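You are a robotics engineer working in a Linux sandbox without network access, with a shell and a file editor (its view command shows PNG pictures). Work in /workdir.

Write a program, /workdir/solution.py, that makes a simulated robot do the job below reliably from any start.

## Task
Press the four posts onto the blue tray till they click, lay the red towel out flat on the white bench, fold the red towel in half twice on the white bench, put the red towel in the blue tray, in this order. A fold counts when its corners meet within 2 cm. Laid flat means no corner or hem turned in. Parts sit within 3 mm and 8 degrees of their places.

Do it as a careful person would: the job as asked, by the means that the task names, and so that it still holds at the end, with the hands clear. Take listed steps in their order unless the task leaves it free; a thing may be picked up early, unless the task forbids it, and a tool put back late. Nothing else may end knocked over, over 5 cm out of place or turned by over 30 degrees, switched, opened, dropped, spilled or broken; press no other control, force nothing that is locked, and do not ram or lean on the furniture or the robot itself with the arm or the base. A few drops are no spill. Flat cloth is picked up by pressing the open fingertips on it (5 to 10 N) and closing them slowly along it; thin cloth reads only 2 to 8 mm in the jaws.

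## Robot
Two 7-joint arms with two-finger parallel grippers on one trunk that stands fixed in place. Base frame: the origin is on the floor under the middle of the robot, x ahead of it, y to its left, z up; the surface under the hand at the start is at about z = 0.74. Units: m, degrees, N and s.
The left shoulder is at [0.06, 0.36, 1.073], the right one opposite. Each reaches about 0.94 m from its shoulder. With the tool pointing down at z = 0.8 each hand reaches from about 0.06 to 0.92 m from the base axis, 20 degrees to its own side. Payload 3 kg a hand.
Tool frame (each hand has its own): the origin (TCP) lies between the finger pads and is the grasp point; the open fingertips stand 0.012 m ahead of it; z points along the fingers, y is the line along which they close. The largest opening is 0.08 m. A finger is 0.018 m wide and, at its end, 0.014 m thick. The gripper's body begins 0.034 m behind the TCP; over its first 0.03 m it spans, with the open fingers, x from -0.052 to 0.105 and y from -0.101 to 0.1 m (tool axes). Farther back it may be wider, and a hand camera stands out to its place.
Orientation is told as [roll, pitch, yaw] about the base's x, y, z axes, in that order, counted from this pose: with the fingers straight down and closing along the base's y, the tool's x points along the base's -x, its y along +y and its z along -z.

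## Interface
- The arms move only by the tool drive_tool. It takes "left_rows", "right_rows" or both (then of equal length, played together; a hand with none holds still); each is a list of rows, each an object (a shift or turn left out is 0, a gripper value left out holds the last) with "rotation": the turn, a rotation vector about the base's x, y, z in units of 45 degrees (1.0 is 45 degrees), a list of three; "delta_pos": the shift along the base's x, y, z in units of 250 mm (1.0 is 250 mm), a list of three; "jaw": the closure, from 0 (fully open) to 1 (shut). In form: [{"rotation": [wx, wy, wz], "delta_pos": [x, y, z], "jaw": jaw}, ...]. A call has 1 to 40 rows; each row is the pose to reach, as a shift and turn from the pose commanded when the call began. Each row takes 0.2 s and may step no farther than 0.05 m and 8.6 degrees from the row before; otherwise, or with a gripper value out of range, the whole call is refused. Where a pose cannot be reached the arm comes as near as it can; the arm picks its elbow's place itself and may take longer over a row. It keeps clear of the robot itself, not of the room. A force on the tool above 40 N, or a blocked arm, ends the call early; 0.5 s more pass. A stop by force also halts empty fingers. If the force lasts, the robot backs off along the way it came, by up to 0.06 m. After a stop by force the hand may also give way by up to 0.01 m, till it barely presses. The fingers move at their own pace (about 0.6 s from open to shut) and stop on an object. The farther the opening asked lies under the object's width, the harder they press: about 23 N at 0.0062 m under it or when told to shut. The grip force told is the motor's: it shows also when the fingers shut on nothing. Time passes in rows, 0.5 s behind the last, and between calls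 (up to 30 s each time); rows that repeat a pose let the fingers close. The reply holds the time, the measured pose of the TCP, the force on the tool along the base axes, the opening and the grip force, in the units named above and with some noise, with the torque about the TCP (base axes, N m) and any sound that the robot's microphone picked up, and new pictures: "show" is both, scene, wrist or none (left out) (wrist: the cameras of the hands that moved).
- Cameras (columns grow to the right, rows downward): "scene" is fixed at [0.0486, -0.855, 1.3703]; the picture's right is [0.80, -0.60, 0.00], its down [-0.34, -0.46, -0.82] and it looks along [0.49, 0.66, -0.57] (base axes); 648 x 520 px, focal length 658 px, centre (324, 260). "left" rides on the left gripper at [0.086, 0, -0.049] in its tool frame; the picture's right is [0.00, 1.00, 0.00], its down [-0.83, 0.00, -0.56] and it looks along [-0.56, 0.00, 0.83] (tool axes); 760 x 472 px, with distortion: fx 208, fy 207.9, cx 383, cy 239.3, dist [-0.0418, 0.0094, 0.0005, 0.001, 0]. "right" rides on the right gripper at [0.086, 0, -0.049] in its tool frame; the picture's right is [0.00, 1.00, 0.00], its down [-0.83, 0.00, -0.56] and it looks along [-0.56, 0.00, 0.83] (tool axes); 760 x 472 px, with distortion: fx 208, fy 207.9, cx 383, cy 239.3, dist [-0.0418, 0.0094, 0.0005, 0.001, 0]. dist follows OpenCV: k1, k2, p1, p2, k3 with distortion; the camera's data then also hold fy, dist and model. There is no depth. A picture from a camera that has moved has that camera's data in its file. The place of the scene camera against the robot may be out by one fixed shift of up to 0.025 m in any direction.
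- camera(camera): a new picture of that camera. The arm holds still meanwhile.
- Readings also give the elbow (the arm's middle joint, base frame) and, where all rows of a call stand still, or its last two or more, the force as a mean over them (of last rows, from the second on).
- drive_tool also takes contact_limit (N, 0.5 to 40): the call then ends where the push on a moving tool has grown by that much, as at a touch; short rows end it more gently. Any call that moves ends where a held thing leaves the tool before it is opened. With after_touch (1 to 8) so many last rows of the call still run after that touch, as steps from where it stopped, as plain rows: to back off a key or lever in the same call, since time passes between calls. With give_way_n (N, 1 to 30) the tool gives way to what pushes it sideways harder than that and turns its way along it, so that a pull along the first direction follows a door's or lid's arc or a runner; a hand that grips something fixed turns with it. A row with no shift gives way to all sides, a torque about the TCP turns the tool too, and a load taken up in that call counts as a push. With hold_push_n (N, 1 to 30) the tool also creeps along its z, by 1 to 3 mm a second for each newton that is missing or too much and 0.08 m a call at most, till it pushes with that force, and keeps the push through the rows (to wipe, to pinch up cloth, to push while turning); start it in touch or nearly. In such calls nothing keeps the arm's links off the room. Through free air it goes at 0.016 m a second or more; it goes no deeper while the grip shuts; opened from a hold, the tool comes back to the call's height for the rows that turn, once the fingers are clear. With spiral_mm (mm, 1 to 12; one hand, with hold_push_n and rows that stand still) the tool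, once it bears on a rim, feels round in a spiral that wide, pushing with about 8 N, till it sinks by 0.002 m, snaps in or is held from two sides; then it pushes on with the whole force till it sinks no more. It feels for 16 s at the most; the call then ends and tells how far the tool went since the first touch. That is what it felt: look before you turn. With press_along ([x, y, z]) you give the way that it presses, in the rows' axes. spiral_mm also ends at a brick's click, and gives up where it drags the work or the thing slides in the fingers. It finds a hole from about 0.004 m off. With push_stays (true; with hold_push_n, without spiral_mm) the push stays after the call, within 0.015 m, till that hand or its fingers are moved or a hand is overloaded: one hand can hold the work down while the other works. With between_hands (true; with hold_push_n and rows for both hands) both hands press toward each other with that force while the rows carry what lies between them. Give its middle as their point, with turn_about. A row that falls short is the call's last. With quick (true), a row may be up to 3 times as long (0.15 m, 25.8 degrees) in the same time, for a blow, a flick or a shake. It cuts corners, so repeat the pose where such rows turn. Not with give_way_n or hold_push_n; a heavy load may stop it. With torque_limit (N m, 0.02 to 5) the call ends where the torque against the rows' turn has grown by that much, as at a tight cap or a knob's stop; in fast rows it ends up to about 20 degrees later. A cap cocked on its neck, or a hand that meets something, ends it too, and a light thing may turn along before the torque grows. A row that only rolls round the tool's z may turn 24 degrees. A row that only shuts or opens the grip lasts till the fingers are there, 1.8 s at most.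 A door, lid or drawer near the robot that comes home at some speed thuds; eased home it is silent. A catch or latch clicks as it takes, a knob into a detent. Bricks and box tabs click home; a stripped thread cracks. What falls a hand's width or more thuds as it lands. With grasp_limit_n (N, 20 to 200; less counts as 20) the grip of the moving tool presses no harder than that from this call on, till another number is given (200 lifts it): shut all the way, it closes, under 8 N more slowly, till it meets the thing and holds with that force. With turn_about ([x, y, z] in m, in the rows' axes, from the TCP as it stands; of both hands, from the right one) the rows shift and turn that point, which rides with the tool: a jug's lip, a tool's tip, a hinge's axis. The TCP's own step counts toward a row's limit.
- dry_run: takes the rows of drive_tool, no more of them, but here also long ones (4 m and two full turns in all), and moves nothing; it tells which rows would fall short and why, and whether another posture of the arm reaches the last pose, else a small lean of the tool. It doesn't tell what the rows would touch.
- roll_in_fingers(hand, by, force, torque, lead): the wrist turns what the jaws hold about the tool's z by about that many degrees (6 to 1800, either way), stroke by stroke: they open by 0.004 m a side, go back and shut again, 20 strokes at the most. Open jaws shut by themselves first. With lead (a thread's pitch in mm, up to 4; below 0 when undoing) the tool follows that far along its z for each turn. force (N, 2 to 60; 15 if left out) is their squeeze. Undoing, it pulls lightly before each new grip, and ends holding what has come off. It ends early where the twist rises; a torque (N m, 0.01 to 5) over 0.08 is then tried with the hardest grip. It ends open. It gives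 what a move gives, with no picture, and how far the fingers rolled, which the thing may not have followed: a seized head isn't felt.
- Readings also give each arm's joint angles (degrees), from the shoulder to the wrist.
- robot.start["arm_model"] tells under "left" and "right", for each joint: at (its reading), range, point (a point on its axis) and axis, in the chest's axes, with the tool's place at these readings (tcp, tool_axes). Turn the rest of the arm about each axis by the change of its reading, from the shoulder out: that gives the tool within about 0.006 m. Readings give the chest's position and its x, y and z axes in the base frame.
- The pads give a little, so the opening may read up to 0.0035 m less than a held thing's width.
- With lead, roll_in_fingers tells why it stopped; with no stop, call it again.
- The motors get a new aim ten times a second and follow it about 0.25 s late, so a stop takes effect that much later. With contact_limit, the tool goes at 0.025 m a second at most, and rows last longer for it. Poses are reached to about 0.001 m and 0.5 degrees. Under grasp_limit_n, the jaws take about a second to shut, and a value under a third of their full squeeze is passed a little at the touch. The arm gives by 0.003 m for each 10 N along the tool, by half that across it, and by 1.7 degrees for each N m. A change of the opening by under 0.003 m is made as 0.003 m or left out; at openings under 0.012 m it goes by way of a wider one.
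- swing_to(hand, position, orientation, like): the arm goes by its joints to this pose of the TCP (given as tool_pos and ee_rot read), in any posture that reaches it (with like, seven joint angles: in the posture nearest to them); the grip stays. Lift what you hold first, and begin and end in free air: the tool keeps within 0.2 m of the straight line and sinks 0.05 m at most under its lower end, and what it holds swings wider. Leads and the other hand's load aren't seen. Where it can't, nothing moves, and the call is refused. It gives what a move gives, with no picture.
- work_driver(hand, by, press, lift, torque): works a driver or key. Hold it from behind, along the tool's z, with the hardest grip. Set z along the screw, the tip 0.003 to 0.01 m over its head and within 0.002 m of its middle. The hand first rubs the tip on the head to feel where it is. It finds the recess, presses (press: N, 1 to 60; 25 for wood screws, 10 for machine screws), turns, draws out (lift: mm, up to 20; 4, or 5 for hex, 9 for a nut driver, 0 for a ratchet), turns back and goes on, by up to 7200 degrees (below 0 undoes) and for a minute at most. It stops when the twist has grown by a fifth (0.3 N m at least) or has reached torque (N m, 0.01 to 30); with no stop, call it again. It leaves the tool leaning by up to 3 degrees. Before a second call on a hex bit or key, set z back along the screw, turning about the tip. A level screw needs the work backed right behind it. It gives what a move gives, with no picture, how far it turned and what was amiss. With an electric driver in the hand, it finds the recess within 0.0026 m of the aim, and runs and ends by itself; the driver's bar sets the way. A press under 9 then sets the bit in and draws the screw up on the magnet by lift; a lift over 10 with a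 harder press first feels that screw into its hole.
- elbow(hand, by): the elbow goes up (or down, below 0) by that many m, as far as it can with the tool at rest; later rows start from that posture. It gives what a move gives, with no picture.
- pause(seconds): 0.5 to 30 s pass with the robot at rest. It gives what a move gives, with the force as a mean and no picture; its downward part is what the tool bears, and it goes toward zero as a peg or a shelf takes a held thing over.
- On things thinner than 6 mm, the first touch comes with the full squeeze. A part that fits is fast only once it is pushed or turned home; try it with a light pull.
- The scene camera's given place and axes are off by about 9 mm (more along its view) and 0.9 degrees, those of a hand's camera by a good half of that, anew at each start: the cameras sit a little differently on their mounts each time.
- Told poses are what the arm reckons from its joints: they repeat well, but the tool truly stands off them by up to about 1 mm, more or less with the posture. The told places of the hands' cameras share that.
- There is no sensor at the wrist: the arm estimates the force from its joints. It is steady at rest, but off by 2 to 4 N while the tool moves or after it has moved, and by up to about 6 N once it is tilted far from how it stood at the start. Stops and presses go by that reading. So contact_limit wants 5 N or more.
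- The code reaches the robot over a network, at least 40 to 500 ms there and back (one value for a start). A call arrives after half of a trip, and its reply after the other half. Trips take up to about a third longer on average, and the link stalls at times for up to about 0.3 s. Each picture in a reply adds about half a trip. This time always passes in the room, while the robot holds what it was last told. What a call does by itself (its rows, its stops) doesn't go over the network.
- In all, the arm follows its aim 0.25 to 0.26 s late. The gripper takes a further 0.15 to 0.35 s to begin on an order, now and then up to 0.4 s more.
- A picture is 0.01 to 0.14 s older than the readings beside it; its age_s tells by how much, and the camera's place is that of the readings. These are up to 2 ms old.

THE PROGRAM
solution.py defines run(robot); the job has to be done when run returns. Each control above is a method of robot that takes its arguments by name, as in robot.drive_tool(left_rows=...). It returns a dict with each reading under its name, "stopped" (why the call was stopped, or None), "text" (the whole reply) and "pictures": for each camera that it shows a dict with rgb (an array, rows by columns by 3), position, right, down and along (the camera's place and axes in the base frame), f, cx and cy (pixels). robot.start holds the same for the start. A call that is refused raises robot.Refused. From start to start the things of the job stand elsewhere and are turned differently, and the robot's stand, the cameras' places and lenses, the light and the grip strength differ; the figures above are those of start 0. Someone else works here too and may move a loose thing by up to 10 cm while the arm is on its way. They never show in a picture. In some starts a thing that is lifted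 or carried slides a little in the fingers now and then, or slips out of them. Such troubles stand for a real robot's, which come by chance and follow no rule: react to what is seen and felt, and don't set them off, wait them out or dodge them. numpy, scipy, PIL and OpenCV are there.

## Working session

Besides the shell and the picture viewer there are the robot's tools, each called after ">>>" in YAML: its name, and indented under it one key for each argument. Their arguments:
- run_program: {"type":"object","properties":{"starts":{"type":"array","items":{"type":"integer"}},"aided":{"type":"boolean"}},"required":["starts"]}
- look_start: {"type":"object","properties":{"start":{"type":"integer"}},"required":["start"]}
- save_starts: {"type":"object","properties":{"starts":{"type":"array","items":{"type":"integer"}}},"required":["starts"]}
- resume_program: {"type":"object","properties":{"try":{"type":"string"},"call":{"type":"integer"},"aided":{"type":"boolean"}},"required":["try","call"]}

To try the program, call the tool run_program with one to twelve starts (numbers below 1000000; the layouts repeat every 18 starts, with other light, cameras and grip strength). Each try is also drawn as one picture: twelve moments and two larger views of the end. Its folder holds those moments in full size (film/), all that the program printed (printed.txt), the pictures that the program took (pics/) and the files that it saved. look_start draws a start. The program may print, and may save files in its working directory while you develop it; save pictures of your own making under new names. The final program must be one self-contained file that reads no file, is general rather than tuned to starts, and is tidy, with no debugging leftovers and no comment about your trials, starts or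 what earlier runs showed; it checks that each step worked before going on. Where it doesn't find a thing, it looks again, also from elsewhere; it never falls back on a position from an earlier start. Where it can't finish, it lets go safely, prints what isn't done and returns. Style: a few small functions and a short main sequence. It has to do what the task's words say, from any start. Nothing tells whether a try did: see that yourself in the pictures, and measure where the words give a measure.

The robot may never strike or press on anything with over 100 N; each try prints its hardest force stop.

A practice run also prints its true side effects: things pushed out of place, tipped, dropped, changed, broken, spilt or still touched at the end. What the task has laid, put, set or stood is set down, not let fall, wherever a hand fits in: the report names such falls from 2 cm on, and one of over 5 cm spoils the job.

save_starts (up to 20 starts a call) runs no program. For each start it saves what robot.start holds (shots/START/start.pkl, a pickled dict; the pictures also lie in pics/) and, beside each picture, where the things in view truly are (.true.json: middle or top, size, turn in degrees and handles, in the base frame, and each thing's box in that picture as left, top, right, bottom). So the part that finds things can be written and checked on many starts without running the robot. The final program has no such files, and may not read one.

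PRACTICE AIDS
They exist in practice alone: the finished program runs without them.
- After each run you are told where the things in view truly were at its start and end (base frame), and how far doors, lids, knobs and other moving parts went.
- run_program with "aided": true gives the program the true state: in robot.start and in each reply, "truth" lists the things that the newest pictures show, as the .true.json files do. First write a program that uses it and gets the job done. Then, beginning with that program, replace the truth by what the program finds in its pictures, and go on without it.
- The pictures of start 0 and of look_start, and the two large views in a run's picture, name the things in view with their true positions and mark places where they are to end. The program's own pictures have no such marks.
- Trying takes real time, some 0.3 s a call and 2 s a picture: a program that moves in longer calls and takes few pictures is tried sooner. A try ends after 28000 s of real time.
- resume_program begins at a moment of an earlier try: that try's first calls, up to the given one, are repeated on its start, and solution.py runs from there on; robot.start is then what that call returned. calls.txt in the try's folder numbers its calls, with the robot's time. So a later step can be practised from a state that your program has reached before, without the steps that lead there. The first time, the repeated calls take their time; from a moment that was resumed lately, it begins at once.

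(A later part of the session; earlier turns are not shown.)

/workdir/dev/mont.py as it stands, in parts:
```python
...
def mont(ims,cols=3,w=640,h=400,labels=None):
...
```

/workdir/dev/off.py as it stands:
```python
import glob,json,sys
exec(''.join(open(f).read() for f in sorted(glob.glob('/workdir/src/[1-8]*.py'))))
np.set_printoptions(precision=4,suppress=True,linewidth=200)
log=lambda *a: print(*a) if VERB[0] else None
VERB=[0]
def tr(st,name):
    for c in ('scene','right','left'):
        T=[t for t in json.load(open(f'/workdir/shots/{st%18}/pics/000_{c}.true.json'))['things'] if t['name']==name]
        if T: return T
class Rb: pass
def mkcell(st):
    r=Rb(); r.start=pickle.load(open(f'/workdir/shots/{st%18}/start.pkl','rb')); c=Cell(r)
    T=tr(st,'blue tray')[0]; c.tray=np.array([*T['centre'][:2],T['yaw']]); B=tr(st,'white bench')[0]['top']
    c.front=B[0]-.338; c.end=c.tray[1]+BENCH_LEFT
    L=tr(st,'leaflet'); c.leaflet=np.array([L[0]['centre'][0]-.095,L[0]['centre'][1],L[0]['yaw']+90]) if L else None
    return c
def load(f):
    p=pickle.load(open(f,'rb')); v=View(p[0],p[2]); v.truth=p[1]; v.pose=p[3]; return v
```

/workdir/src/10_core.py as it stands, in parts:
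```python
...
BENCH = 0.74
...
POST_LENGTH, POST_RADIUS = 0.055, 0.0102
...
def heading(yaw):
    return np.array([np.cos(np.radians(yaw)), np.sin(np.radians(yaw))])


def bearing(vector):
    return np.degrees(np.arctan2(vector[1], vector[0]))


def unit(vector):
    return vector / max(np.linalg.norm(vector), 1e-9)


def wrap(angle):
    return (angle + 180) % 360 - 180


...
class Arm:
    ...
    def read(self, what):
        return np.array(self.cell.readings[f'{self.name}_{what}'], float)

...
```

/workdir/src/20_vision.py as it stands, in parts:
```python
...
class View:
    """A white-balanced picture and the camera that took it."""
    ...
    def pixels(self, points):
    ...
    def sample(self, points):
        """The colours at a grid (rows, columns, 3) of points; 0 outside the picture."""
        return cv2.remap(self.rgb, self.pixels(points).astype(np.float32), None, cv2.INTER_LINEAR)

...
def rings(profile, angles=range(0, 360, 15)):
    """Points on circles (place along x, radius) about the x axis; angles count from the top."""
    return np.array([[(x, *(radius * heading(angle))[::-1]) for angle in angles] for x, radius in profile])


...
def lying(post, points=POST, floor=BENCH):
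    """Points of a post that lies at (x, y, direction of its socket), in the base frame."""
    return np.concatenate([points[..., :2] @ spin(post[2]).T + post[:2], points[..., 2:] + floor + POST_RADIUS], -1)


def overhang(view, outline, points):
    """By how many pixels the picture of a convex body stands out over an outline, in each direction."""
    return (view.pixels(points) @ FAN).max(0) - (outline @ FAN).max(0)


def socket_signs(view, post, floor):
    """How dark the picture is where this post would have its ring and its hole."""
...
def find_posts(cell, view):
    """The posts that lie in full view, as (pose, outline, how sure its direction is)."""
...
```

```bash
cd /workdir && sed -n '/calibrated/,$p' runs/006_start3/log.txt | grep -v -e kept -e "press {" | cut -c1-250 | tail -n +3 | head -120
```

```text
  63   t 35.6 right [0.4194, -0.2844, 1.0798, -0.1, 14.7] F [-0.1, -0.2, -1.9] w 0.0799 0.1 q [-1.0, -23.0, 11.0, 139.0, 6.0, 79.0, 6.0]
  65 tray [0.4764, -0.2813, 101.822] leaflet [0.7034, -0.1832, 3.1669]
  65 plan right 15 10 3 3 1.3934 q [114.0, 14.0, -71.0, 145.0, -31.0, 18.0, 87.0]
  66 plan right 15 10 3 1 1.9682 q [114.0, 14.0, -71.0, 145.0, -31.0, 18.0, 87.0]
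  71   t 40.2 right [0.4422, -0.0372, 0.9063, -13.0, -27.1] F [-0.9, -1.6, -0.1] w 0.0799 0.1 q [113.0, 14.0, -70.0, 145.0, -33.0, 18.0, 88.0]
  73   t 41.3 right [0.4424, -0.0376, 0.8262, 346.7, -27.1] F [-0.5, -0.5, -1.6] w 0.042 0.0 q [96.0, 29.0, -52.0, 144.0, -23.0, 5.0, 87.0]
  76   t 42.6 right [0.4425, -0.0371, 0.7852, 347.2, -26.9] F [-0.9, 0.7, -0.9] w 0.042 0.0 q [91.0, 36.0, -46.0, 142.0, -21.0, -0.0, 88.0]
  79   t 44.4 right [0.4423, -0.0373, 0.7568, 346.7, -26.9] F [1.3, -1.1, -2.2] w 0.042 0.0 q [89.0, 41.0, -42.0, 141.0, -19.0, -3.0, 89.0]
  82   t 45.9 right [0.4424, -0.0373, 0.7562, 346.7, -26.9] F [1.2, 0.7, -0.9] w 0.0197 28.0 q [89.0, 41.0, -42.0, 141.0, -19.0, -3.0, 89.0]
  85   t 47.8 right [0.4421, -0.0374, 0.9068, 346.7, -26.9] F [0.6, 1.1, -1.5] w 0.0197 27.9 q [114.0, 14.0, -71.0, 145.0, -31.0, 18.0, 87.0]
  86 plan right 540 260 135 74 0.601 q [25.0, 9.0, -16.0, 140.0, -122.0, 39.0, -29.0]
 100   t 54.9 right [0.6069, -0.3365, 0.9303, 510.0, 62.9] F [0.5, 0.5, -1.0] w 0.0197 28.0 q [27.0, 9.0, -18.0, 140.0, -121.0, 39.0, -29.0]
 103   t 56.2 right [0.6066, -0.3353, 0.8296, 149.5, 63.1] F [0.3, 0.5, -1.7] w 0.0197 28.2 q [24.0, 24.0, -13.0, 135.0, -129.0, 45.0, -14.0]
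 105 pin match 0.7268999814987183
 105 held [-0.0057, -0.0004] 0.0222 0.0204
 105 pin [0.6503, -0.3608] [0.6513, -0.3618]
 108   t 58.0 right [0.6455, -0.3586, 0.8125, 150.5, 63.0] F [-0.8, -0.5, -1.3] w 0.0197 27.7 q [20.0, 31.0, -14.0, 127.0, -132.0, 42.0, -14.0]
 111   t 59.7 right [0.6449, -0.3581, 0.7954, 150.5, 62.9] F [0.4, 0.6, -1.2] w 0.0197 28.5 q [20.0, 33.0, -13.0, 126.0, -132.0, 43.0, -12.0]
 123   t 65.1 right [0.6459, -0.355, 0.7901, 150.2, 63.9] F [0.2, -0.5, -1.3] w 0.0197 28.1 q [20.0, 34.0, -13.0, 126.0, -132.0, 44.0, -11.0]
 123       ['the right tool went since the first touch: [0.0008, 0.0032, -0.0011]', 'heard: snap', 'stopped in row 5 (right hand): it sank and bears again, or is held from two sides; the commanded pose is now the measured one']
 125   t 66.4 right [0.6467, -0.3554, 0.7892, 150.3, 63.9] F [0.1, -0.5, -0.9] w 0.0338 0.0 q [20.0, 35.0, -13.0, 126.0, -132.0, 44.0, -11.0]
 127   t 68.5 right [0.6064, -0.3353, 0.9299, 150.4, 62.8] F [1.4, -0.9, -0.5] w 0.0338 0.1 q [23.0, 8.0, -15.0, 140.0, -122.0, 39.0, -29.0]
 128 plan right 15 14 14 14 0.183 q [12.0, 14.0, 15.0, 130.0, 40.0, 37.0, -109.0]
 128 plan right 15 14 14 11 0.9912 q [12.0, 14.0, 15.0, 130.0, 40.0, 37.0, -109.0]
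 134   t 73.6 right [0.5293, -0.0783, 0.9066, 102.6, -26.7] F [1.3, -2.7, -0.2] w 0.0338 0.0 q [8.0, 14.0, 18.0, 130.0, 38.0, 36.0, -108.0]
 136   t 75.2 right [0.5293, -0.0791, 0.8268, 102.6, -27.1] F [0.1, -0.3, -2.0] w 0.0418 0.0 q [10.0, 25.0, 17.0, 128.0, 44.0, 29.0, -116.0]
 139   t 76.5 right [0.5299, -0.0779, 0.785, 102.9, -27.2] F [1.7, -1.5, -1.4] w 0.0418 0.1 q [10.0, 31.0, 19.0, 126.0, 45.0, 24.0, -120.0]
 140   t 78.3 right [0.5285, -0.079, 0.7553, 102.8, -27.1] F [2.7, -0.5, 1.1] w 0.0418 0.1 q [9.0, 36.0, 20.0, 125.0, 46.0, 21.0, -122.0]
 143   t 80.3 right [0.5283, -0.079, 0.7553, 102.5, -27.1] F [1.0, -1.6, 0.3] w 0.0199 27.8 q [9.0, 36.0, 20.0, 125.0, 47.0, 21.0, -122.0]
 146   t 82.2 right [0.5301, -0.0785, 0.9071, 102.7, -26.7] F [0.0, -0.9, -2.8] w 0.0199 27.5 q [11.0, 14.0, 15.0, 130.0, 39.0, 37.0, -108.0]
 147 plan right 540 265 204 157 0.4198 q [49.0, 40.0, -8.0, 90.0, -45.0, 92.0, -43.0]
 155   t 86.1 right [0.5957, -0.0865, 0.9304, 99.5, 62.9] F [0.2, -0.7, -2.0] w 0.0197 27.5 q [49.0, 40.0, -9.0, 90.0, -45.0, 92.0, -43.0]
 158   t 87.4 right [0.5951, -0.0874, 0.8293, 100.2, 63.2] F [0.1, -0.3, 0.1] w 0.0199 27.3 q [48.0, 50.0, -8.0, 87.0, -44.0, 87.0, -38.0]
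 160 pin match 0.7250000238418579
 160 held [0.0047, -0.0037] 0.0396 0.0212
 160 pin [0.6038, -0.1333] [0.6043, -0.1373]
 163   t 89.3 right [0.6011, -0.1384, 0.8128, 100.3, 63.2] F [1.8, -0.3, -0.3] w 0.0197 27.9 q [45.0, 48.0, -9.0, 95.0, -47.0, 81.0, -36.0]
 166   t 90.9 right [0.6008, -0.1385, 0.8058, 100.2, 62.8] F [1.9, -2.1, -1.3] w 0.0197 27.4 q [45.0, 49.0, -9.0, 95.0, -47.0, 80.0, -35.0]
 166       ["stopped in row 5 (right hand): the force on the tool changed by as much as was asked; the commanded pose now lies on the row's line, as far along as the tool got"]
 195   t 104.9 right [0.6016, -0.156, 0.7687, 95.8, 60.6] F [0.6, -0.8, 2.3] w 0.0202 28.1 q [43.0, 51.0, -9.0, 96.0, -48.0, 74.0, -31.0]
 195       ['the right tool went since the first touch: [0.001, -0.0175, -0.0371]', 'stopped in row 5 (right hand): it sank and bears again, or is held from two sides; the commanded pose is now the measured one']
 198   t 106.2 right [0.6015, -0.1559, 0.7684, 95.6, 60.6] F [-0.1, -0.6, 2.6] w 0.0341 0.1 q [43.0, 51.0, -9.0, 96.0, -48.0, 74.0, -31.0]
 201   t 108.5 right [0.5953, -0.0874, 0.9296, 100.7, 62.8] F [0.4, -2.3, -1.5] w 0.0341 0.0 q [48.0, 40.0, -7.0, 90.0, -45.0, 92.0, -43.0]
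 203 plan right 15 7 0 0 inf q [41.0, 39.0, 6.0, 85.0, -13.0, 83.0, -195.0]
 203 plan right 15 13 0 0 inf q [21.0, 29.0, 0.0, 104.0, 32.0, 58.0, -121.0]
 203 plan right 120 87 80 80 0.0 q [48.0, 28.0, -5.0, 103.0, -2.0, 58.0, -21.0]
 203 plan right 120 87 80 44 0.1491 q [38.0, 41.0, 11.0, 81.0, -16.0, 88.0, -13.0]
 205   t 110.7 right [0.5114, 0.0638, 0.9065, 65.8, 29.9] F [0.1, -0.5, -1.8] w 0.0341 0.0 q [38.0, 41.0, 11.0, 81.0, -16.0, 88.0, -13.0]
 207   t 111.8 right [0.5109, 0.064, 0.8263, 426.4, 30.2] F [-0.3, -0.4, -0.5] w 0.042 0.1 q [38.0, 48.0, 10.0, 81.0, -17.0, 81.0, -12.0]
 209   t 113.3 right [0.5117, 0.0632, 0.7847, 426.1, 29.8] F [0.2, -3.1, -1.6] w 0.042 0.1 q [39.0, 52.0, 10.0, 81.0, -18.0, 77.0, -11.0]
 211   t 115.1 right [0.5117, 0.0633, 0.7568, 426.1, 29.7] F [-0.5, -1.9, -0.3] w 0.042 0.0 q [39.0, 55.0, 10.0, 79.0, -18.0, 75.0, -11.0]
 214   t 116.8 right [0.5117, 0.0633, 0.7569, 426.1, 30.0] F [0.9, -0.4, 0.0] w 0.0197 28.0 q [39.0, 55.0, 9.0, 79.0, -18.0, 76.0, -11.0]
 218   t 118.7 right [0.5113, 0.0635, 0.9063, 426.3, 30.2] F [1.9, -1.1, -0.3] w 0.0197 28.0 q [38.0, 41.0, 11.0, 81.0, -16.0, 88.0, -13.0]
 218 plan right 180 102 53 53 0.0 q [38.0, 4.0, 2.0, 139.0, 20.0, 60.0, -153.0]
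 218 plan right 60 50 50 50 0.2534 q [63.0, 9.0, -20.0, 132.0, 10.0, 69.0, 7.0]
 222   t 121.2 right [0.3438, -0.0583, 0.9069, 390.0, 29.8] F [0.1, -0.7, 0.2] w 0.0197 27.7 q [60.0, 9.0, -16.0, 132.0, 10.0, 69.0, 8.0]
 224   t 122.5 right [0.3439, -0.058, 0.787, 389.9, 30.0] F [-0.9, -1.4, -0.8] w 0.0197 27.9 q [59.0, 25.0, -14.0, 131.0, 17.0, 55.0, 1.0]
 228   t 124.8 right [0.3438, -0.0574, 0.7564, 389.9, 30.0] F [1.7, -2.4, -0.4] w 0.0197 27.9 q [58.0, 30.0, -13.0, 130.0, 18.0, 52.0, 0.0]
 228       ["stopped in row 1 (right hand): the force on the tool changed by as much as was asked; the commanded pose now lies on the row's line, as far along as the tool got"]
 231   t 126.5 right [0.3428, -0.0582, 0.7568, 389.9, 30.0] F [0.9, -1.7, -0.3] w 0.0418 0.1 q [58.0, 30.0, -13.0, 130.0, 18.0, 52.0, 0.0]
 233   t 128.2 right [0.3436, -0.0574, 0.9065, 390.2, 30.1] F [0.5, -2.8, -0.5] w 0.0418 0.0 q [59.0, 9.0, -15.0, 131.0, 10.0, 70.0, 7.0]
 233 plan right 180 139 139 130 0.1881 q [46.0, 30.0, -20.0, 99.0, 25.0, 63.0, 44.0]
 235   t 130.1 right [0.5992, -0.0244, 0.9281, 329.8, 15.1] F [-0.2, -1.1, -1.5] w 0.0418 0.0 q [45.0, 30.0, -19.0, 99.0, 25.0, 63.0, 45.0]
 236 plan right 180 137 137 134 0.0461 q [40.0, 21.0, -13.0, 96.0, 18.0, 73.0, 51.0]
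 238   t 131.8 right [0.5898, -0.0187, 1.0269, -30.1, 14.9] F [1.6, -0.7, -1.9] w 0.0418 0.1 q [40.0, 21.0, -12.0, 96.0, 18.0, 72.0, 51.0]
 240 posts [[0.6145, -0.0624, 122.4441], [0.333, -0.062, 30.2294]]
 240 plan right 15 10 0 0 inf q [52.0, 1.0, 16.0, 154.0, 100.0, -17.0, -66.0]
 240 plan right 15 13 0 0 inf q [21.0, 29.0, 0.0, 104.0, 32.0, 57.0, -121.0]
 240 plan right 120 88 77 77 0.0 q [41.0, 5.0, 4.0, 137.0, 7.0, 65.0, -170.0]
 240 plan right 120 88 77 77 0.2029 q [32.0, 7.0, 12.0, 135.0, 6.0, 68.0, 11.0]
 243   t 134.5 right [0.3271, -0.0655, 0.9066, 30.4, 29.7] F [-0.5, -2.3, -0.4] w 0.0418 0.1 q [33.0, 6.0, 12.0, 135.0, 7.0, 68.0, 10.0]
 244   t 135.6 right [0.3281, -0.0652, 0.8265, 30.1, 30.4] F [0.6, -1.9, -0.6] w 0.0418 0.1 q [33.0, 18.0, 11.0, 135.0, 5.0, 57.0, 11.0]
 247   t 136.8 right [0.3268, -0.0651, 0.7845, 30.2, 30.4] F [-0.5, -2.3, -0.6] w 0.0418 0.0 q [34.0, 24.0, 11.0, 134.0, 4.0, 52.0, 12.0]
 249   t 138.7 right [0.3279, -0.0653, 0.7567, 30.2, 29.5] F [-0.7, -1.6, 1.2] w 0.0418 0.0 q [34.0, 28.0, 10.0, 134.0, 3.0, 47.0, 12.0]
 250   t 140.2 right [0.3278, -0.0654, 0.7567, 30.2, 29.5] F [-0.5, -1.5, 1.1] w 0.0202 27.3 q [34.0, 28.0, 10.0, 134.0, 3.0, 47.0, 12.0]
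 253   t 141.9 right [0.3268, -0.0657, 0.9066, 30.2, 30.1] F [0.5, -0.1, -1.6] w 0.0202 28.1 q [32.0, 6.0, 13.0, 135.0, 6.0, 68.0, 11.0]
 253 plan right 180 102 53 53 0.0 q [38.0, 4.0, 2.0, 139.0, 20.0, 60.0, -153.0]
 253 plan right 60 48 42 42 1.027 q [53.0, -7.0, -7.0, 158.0, -72.0, 23.0, -68.0]
 259   t 145.0 right [0.3445, -0.0615, 0.9064, 180.1, 30.1] F [0.5, -0.5, -2.0] w 0.0202 28.2 q [50.0, -7.0, -4.0, 158.0, -72.0, 23.0, -68.0]
 261   t 146.3 right [0.3439, -0.0608, 0.7862, 180.1, 30.1] F [1.3, -1.7, -2.8] w 0.0202 28.2 q [51.0, 17.0, -5.0, 147.0, -106.0, 21.0, -30.0]
 264   t 148.2 right [0.3451, -0.0612, 0.7567, 179.8, 29.6] F [0.1, -0.2, -0.7] w 0.0202 28.0 q [50.0, 23.0, -4.0, 144.0, -112.0, 21.0, -23.0]
 266   t 149.9 right [0.3451, -0.0612, 0.7566, 179.8, 29.7] F [0.2, -0.1, -0.4] w 0.042 0.0 q [50.0, 23.0, -4.0, 144.0, -112.0, 21.0, -23.0]
 268   t 151.4 right [0.3443, -0.0619, 0.9071, 180.1, 30.0] F [2.9, -0.8, -0.5] w 0.042 0.1 q [50.0, -8.0, -4.0, 158.0, -72.0, 23.0, -68.0]
 268 plan right 180 122 122 117 0.3689 q [29.0, 19.0, 6.0, 113.0, -1.0, 63.0, 6.0]
 271   t 154.2 right [0.5104, -0.0407, 0.9281, 29.7, 15.1] F [0.8, -1.2, -1.9] w 0.042 0.1 q [30.0, 19.0, 5.0, 113.0, -1.0, 63.0, 6.0]
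 272 posts [[0.3351, -0.0636, 360.1591], [0.6152, -0.0628, 122.9402]]
 272 plan right 15 10 0 0 inf q [63.0, -9.0, -16.0, 160.0, -68.0, 24.0, -202.0]
 272 plan right 15 13 0 0 inf q [21.0, 29.0, 0.0, 104.0, 32.0, 58.0, -121.0]
 272 plan right 120 93 81 81 0.0 q [40.0, 2.0, 2.0, 141.0, 20.0, 59.0, -153.0]
 272 plan right 120 93 81 78 0.1319 q [54.0, 4.0, -13.0, 139.0, 22.0, 63.0, 25.0]
 275   t 156.4 right [0.3286, -0.0638, 0.9066, -0.1, 29.8] F [1.2, -0.7, -2.4] w 0.042 0.1 q [50.0, 4.0, -10.0, 140.0, 22.0, 62.0, 26.0]
 277   t 157.5 right [0.3285, -0.0631, 0.8265, 360.5, 30.3] F [0.5, -0.6, -1.1] w 0.042 0.1 q [49.0, 15.0, -8.0, 139.0, 27.0, 53.0, 19.0]
 280   t 158.8 right [0.3289, -0.0643, 0.7839, 360.0, 29.9] F [2.4, -1.2, -0.2] w 0.042 0.1 q [51.0, 22.0, -9.0, 138.0, 31.0, 48.0, 15.0]
 282   t 160.6 right [0.3285, -0.0632, 0.7572, 360.3, 29.9] F [0.4, -2.1, -1.6] w 0.042 0.0 q [50.0, 26.0, -7.0, 136.0, 33.0, 46.0, 13.0]
 284   t 162.3 right [0.3285, -0.0631, 0.7573, 360.3, 29.9] F [0.5, -2.3, -1.5] w 0.0 18.9 q [50.0, 26.0, -7.0, 137.0, 33.0, 46.0, 13.0]
 286   t 163.8 right [0.3285, -0.0631, 0.7573, 360.3, 29.9] F [0.4, -2.3, -1.4] w 0.0415 0.0 q [50.0, 26.0, -7.0, 137.0, 33.0, 46.0, 13.0]
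 287   t 165.5 right [0.3282, -0.0645, 0.9063, 360.2, 29.7] F [0.2, -0.1, -1.8] w 0.0415 0.1 q [50.0, 3.0, -10.0, 140.0, 22.0, 62.0, 26.0]
 288 plan right 180 122 122 118 0.0934 q [45.0, 13.0, -17.0, 124.0, 20.0, 54.0, 44.0]
 289   t 167.2 right [0.5122, -0.084, 0.9281, 330.1, 15.0] F [0.7, -0.8, -2.4] w 0.0415 0.1 q [44.0, 13.0, -16.0, 124.0, 20.0, 54.0, 44.0]
 291 posts [[0.6154, -0.0625, 122.6107], [0.3995, -0.0655, 359.5325]]
 291 plan right 15 11 2 2 1.1515 q [84.0, 17.0, -26.0, 130.0, 142.0, -26.0, -87.0]
 291 plan right 15 11 2 1 1.8071 q [84.0, 17.0, -26.0, 130.0, 142.0, -26.0, -87.0]
 294   t 171.5 right [0.3928, -0.0656, 0.9064, -0.6, -26.9] F [1.8, -0.8, -0.5] w 0.0415 0.1 q [78.0, 16.0, -20.0, 130.0, 138.0, -27.0, -83.0]
 295   t 172.8 right [0.393, -0.0652, 0.8272, 359.6, -27.3] F [1.8, 0.3, -1.9] w 0.0415 0.1 q [90.0, 29.0, -29.0, 133.0, 130.0, -14.0, -66.0]
 297   t 174.2 right [0.3933, -0.0659, 0.7838, 359.7, -26.7] F [0.6, 0.1, -0.7] w 0.0415 0.1 q [93.0, 38.0, -32.0, 132.0, 130.0, -8.0, -62.0]
 299   t 176.0 right [0.3933, -0.0651, 0.7567, 359.8, -27.2] F [3.2, -2.4, -0.7] w 0.0415 0.1 q [95.0, 44.0, -33.0, 129.0, 138.0, -5.0, -67.0]
 301   t 177.5 right [0.3931, -0.0649, 0.7567, 359.3, -27.2] F [2.7, -0.8, 0.7] w 0.0199 27.9 q [94.0, 44.0, -33.0, 128.0, 138.0, -6.0, -66.0]
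 303   t 179.4 right [0.3931, -0.0661, 0.9066, 359.4, -27.1] F [1.6, -1.4, -2.1] w 0.0199 28.4 q [76.0, 15.0, -17.0, 132.0, 135.0, -27.0, -80.0]
 304 plan right 540 287 287 0 inf q [15.0, 20.0, -23.0, 122.0, -2.0, 102.0, -10.0]
 304 plan right 540 287 287 287 0.0 q [21.0, 17.0, -19.0, 126.0, -13.0, 98.0, -15.0]
 304 plan right 15 14 14 0 inf q [12.0, -22.0, -8.0, 143.0, -2.0, 74.0, 6.0]
 307   t 182.1 right [0.3629, -0.0922, 0.966, 359.5, -26.8] F [0.2, 0.6, -1.7] w 0.0199 28.1 q [115.0, 6.0, -57.0, 135.0, 144.0, -33.0, -92.0]
 307 plan right 15 14 14 0 inf q [12.0, -22.0, -8.0, 143.0, -2.0, 74.0, 6.0]
 310   t 183.7 right [0.3477, -0.1059, 0.9956, 359.6, -27.1] F [0.6, -0.9, -2.5] w 0.0199 28.1 q [159.0, 13.0, -106.0, 136.0, 164.0, -33.0, -113.0]
 310 plan right 15 14 14 0 inf q [12.0, -22.0, -8.0, 143.0, -2.0, 74.0, 6.0]
 311   t 184.7 right [0.3468, -0.1067, 0.9963, 359.5, -27.1] F [0.3, 0.1, -0.5] w 0.0199 27.7 q [160.0, 14.0, -107.0, 136.0, 164.0, -33.0, -113.0]
 311 Traceback (most recent call last):
  File "solution.py", line 773, in run
    fit_posts(cell)
    ~~~~~~~~~^^^^^^
```

```bash
cd /workdir && cat > dev/t3.py <<'EOF'
exec(open('/workdir/dev/off.py').read())
rows=[]
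def views():
    for st in [0,2,4,5,7,10,14,16]:
        x=np.load(f'runs/004_start{st}/mount.npy')
        for f in sorted(glob.glob(f'runs/004_start{st}/p*.pkl')):
            h=int('left' not in f); p=pickle.load(open(f,'rb')); v=View(p[0],x[6*h:6*h+6]); v.truth=p[1]; yield st,f,v
    for d in glob.glob('runs/00[56]_start*'):
        for f in sorted(glob.glob(d+'/p*.pkl'))[9:24]: yield int(d.split('start')[1]),f,load(f)
data=[]
for st,f,v in views():
    TP=[[*t['centre'][:2],t['yaw']+180] for t in v.truth or [] if t['name']=='yellow post' and t['centre'][2]<.753]
    if not TP: continue
    TP=np.array(TP); c=mkcell(st)
    for p,o,s in find_posts(c,v):
        k=np.linalg.norm(TP[:,:2]-p[:2],axis=1).argmin()
        if np.linalg.norm(TP[k,:2]-p[:2])>.01: print('false',f,p,s); continue
        good=p if abs(wrap(p[2]-TP[k,2]))<90 else p+[0,0,180]
        fits=[least_squares(lambda post: overhang(v,o,lying(post)),good+[0,0,fl],x_scale=[.001,.001,3],max_nfev=12) for fl in (0,180)]
        data.append((v,o,[x.x for x in fits],[x.fun for x in fits],f))
pickle.dump([(v.picture,v.eye,v.axes,o,x,fn,f) for v,o,x,fn,f in data],open('/tmp/dirs.pkl','wb')); print(len(data))
EOF
time python3 dev/t3.py
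cat > dev/t4.py <<'EOF'
exec(open('/workdir/dev/off.py').read())
sys.path.insert(0,'dev'); from mont import mont
D=pickle.load(open('/tmp/dirs.pkl','rb')); R=[]; ims=[]; lab=[]
for pic,eye,axes,o,xs,fn,f in D:
    v=View(pic); v.eye,v.axes=eye,axes
    d=np.linalg.norm(eye-np.r_[xs[0][:2],.75]); face=unit(eye-np.r_[xs[0][:2],.75])[:2]@heading(xs[0][2])
    s=socket_signs(v,xs[0],BENCH)-socket_signs(v,xs[1],BENCH); sh=fn[1].std()-fn[0].std()
    R.append((d,face,s,sh))
    if s<.005 and d<.33:
        c=v.pixels(np.r_[xs[0][:2],.75]); im=cv2.getRectSubPix(v.rgb,(70,70),tuple(map(float,c))); ims.append(np.clip(im[...,::-1]*1.2,0,255).astype(np.uint8)); lab.append('%.2f %.2f s%.3f h%.2f'%R[-1])
R=np.array(R); np.save('/tmp/R.npy',R)
for lo,hi in ((0,.15),(.15,.22),(.22,.3),(.3,.4),(.4,1)):
    for a,b in ((-1,-.3),(-.3,.3),(.3,1)):
        m=(R[:,0]>lo)&(R[:,0]<=hi)&(R[:,1]>a)&(R[:,1]<=b)
        if m.any(): print(lo,hi,a,b,m.sum(),'signs',np.percentile(R[m,2],[0,10,50]),(R[m,2]<0).sum(),'shape',np.percentile(R[m,3],[0,10,50]),(R[m,3]<0).sum(),'both',((R[m,2]+.15*R[m,3])<0).sum())
cv2.imwrite('v/a.png',mont(ims[:32],8,240,240,lab))
EOF
python3 dev/t4.py
```

```text
false runs/006_start3/p019_right.pkl [  0.6769  -0.3761 290.649 ] 0.016212880611419678
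false runs/006_start3/p024_right.pkl [  0.6292  -0.1758 455.6535] 0.018982410430908203
463
0 0.15 -1 -0.3 12 signs [-0.0772 -0.0399  0.004 ] 4 shape [-0.0469 -0.0248  0.0445] 3 both 4
0 0.15 -0.3 0.3 1 signs [0.1193 0.1193 0.1193] 0 shape [1.8388 1.8388 1.8388] 0 both 0
0.15 0.22 -1 -0.3 10 signs [0.0017 0.0158 0.0503] 0 shape [0.3311 0.5842 0.9491] 0 both 0
0.15 0.22 -0.3 0.3 4 signs [0.0605 0.0715 0.0986] 0 shape [0.3368 0.4076 0.6334] 0 both 0
0.15 0.22 0.3 1 5 signs [0.0523 0.0544 0.0818] 0 shape [0.0642 0.115  0.2288] 0 both 0
0.22 0.3 -1 -0.3 46 signs [-0.0649  0.0008  0.0065] 3 shape [-0.0457  0.1926  0.3036] 1 both 2
0.22 0.3 -0.3 0.3 158 signs [-0.0668  0.0224  0.0477] 6 shape [-0.4629  0.2298  0.3772] 6 both 6
0.22 0.3 0.3 1 36 signs [0.0169 0.0376 0.1737] 0 shape [-0.062   0.0521  0.1956] 2 both 0
0.3 0.4 -1 -0.3 30 signs [-0.4619  0.0029  0.0112] 2 shape [-0.0782  0.0573  0.147 ] 1 both 2
0.3 0.4 -0.3 0.3 44 signs [-0.0117  0.006   0.0227] 2 shape [-0.1633  0.1253  0.213 ] 1 both 1
0.3 0.4 0.3 1 27 signs [0.023  0.1402 0.5656] 0 shape [-0.0569  0.015   0.1051] 1 both 0
0.4 1 -1 -0.3 33 signs [-0.0046 -0.0004  0.002 ] 6 shape [-0.0639 -0.0417  0.0451] 7 both 7
0.4 1 -0.3 0.3 22 signs [0.001  0.003  0.0091] 0 shape [-0.0099  0.0862  0.1718] 1 both 1
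0.4 1 0.3 1 35 signs [0.0035 0.0223 0.1777] 0 shape [-0.0474 -0.0175  0.0408] 6 both 0
real	0m21.373s
user	0m19.375s
sys	0m1.697s
```

View /workdir/v/a.png

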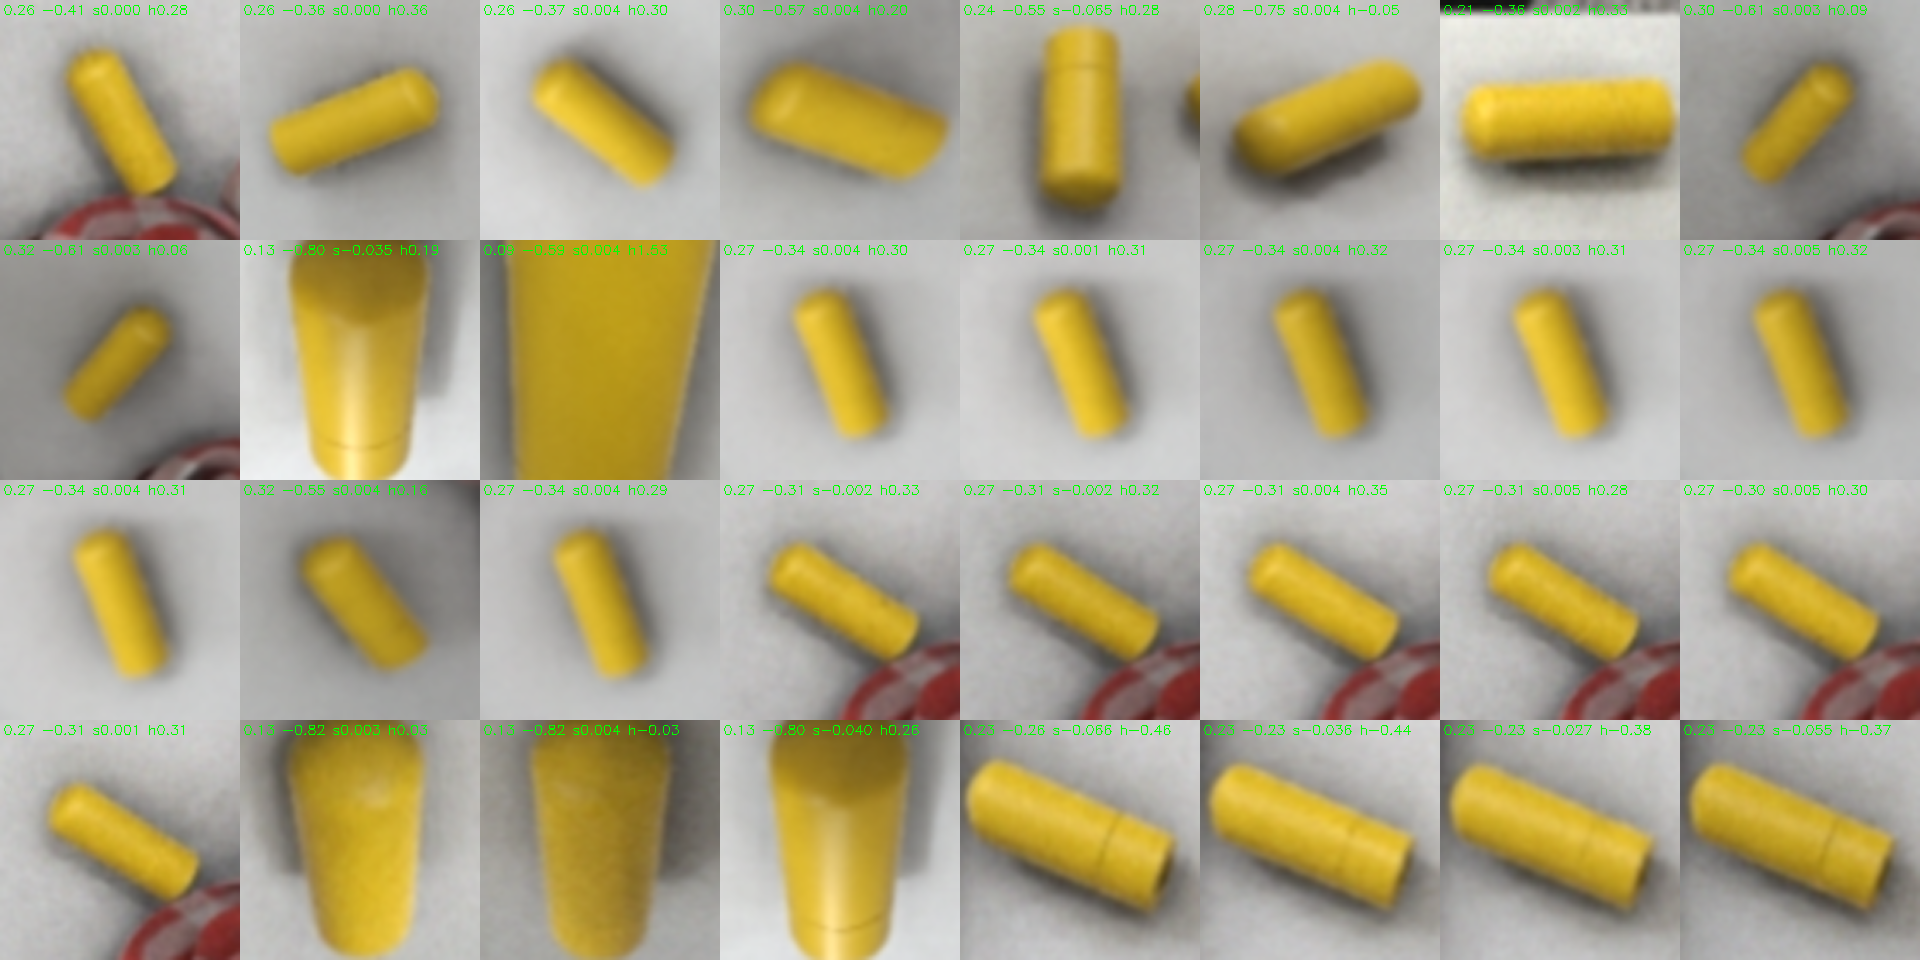

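```bash
cd /workdir && cat > dev/t4.py <<'EOF'
exec(open('/workdir/dev/off.py').read())
D=pickle.load(open('/tmp/dirs.pkl','rb')); R=[]
def parts(view,post,floor=BENCH):
    across = (view.eye[:2] - post[:2]) @ heading(post[2] + 90)
    facing = int(bearing([view.eye[2] - floor, across]))
    skin = rings([(x, POST_RADIUS) for x in np.arange(.005, .0181, .0005)], range(facing - 40, facing + 41, 8))
    shade = view.sample(lying(post, skin, floor))[..., 0].mean(1) + 1
    ring = (1 - 2 * shade[5:-5] / (shade[:-10] + shade[10:])).max()
    face = lying(post, rings([(POST_LENGTH / 2, .002)]), floor)
    return ring, unit(view.eye - face[0, 0])[:2] @ heading(post[2]), 1-view.sample(face)[..., 0].mean() / np.median(shade)
for pic,eye,axes,o,xs,fn,f in D:
    if '005_start3' in f and np.linalg.norm(xs[0][:2]-[.486,-.11])<.01: continue
    v=View(pic); v.eye,v.axes=eye,axes
    d=np.linalg.norm(eye-np.r_[xs[0][:2],.75])
    R.append((d,*parts(v,xs[0]),fn[0].std(),*parts(v,xs[1]),fn[1].std()))
R=np.array(R); np.save('/tmp/R.npy',R)
for lo,hi in ((0,.22),(.22,.32),(.32,.45),(.45,1)):
    for a,b in ((.15,.3),(.3,.45),(.45,.6),(.6,1)):
        m=(R[:,0]>lo)&(R[:,0]<=hi); m1=m&(R[:,2]>a)&(R[:,2]<=b); m2=m&(R[:,6]>a)&(R[:,6]<=b)
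        print(lo,hi,a,b,'hole',m1.sum(),np.percentile(R[m1,3],[0,50,100]).round(2) if m1.any() else '','none',m2.sum(),np.percentile(R[m2,7],[0,50,100]).round(2) if m2.any() else '')
EOF
python3 dev/t4.py
```

```text
0 0.22 0.15 0.3 hole 3 [0.3  0.47 0.52] none 10 [-0.09  0.09  0.11]
0 0.22 0.3 0.45 hole 0  none 2 [-0.07 -0.06 -0.04]
0 0.22 0.45 0.6 hole 2 [0.63 0.69 0.76] none 0 
0 0.22 0.6 1 hole 0  none 10 [-0.11  0.16  0.41]
0.22 0.32 0.15 0.3 hole 37 [0.14 0.36 0.65] none 39 [-0.06  0.06  0.31]
0.22 0.32 0.3 0.45 hole 16 [0.36 0.45 0.72] none 7 [-0.12  0.13  0.27]
0.22 0.32 0.45 0.6 hole 20 [0.59 0.78 0.87] none 22 [-0.06  0.01  0.4 ]
0.22 0.32 0.6 1 hole 3 [0.65 0.66 0.78] none 1 [0.23 0.23 0.23]
0.32 0.45 0.15 0.3 hole 2 [0.29 0.33 0.37] none 9 [0.05 0.14 0.19]
0.32 0.45 0.3 0.45 hole 9 [0.38 0.46 0.76] none 10 [-0.04  0.17  0.74]
0.32 0.45 0.45 0.6 hole 1 [0.6 0.6 0.6] none 4 [-0.14 -0.01  0.39]
0.32 0.45 0.6 1 hole 4 [0.53 0.53 0.55] none 0 
0.45 1 0.15 0.3 hole 5 [0.18 0.22 0.25] none 1 [0.11 0.11 0.11]
0.45 1 0.3 0.45 hole 5 [0.11 0.41 0.43] none 8 [0.04 0.11 0.3 ]
0.45 1 0.45 0.6 hole 9 [0.43 0.5  0.79] none 8 [0.   0.04 0.07]
0.45 1 0.6 1 hole 13 [0.46 0.6  0.87] none 11 [-0.04  0.05  0.29]
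```

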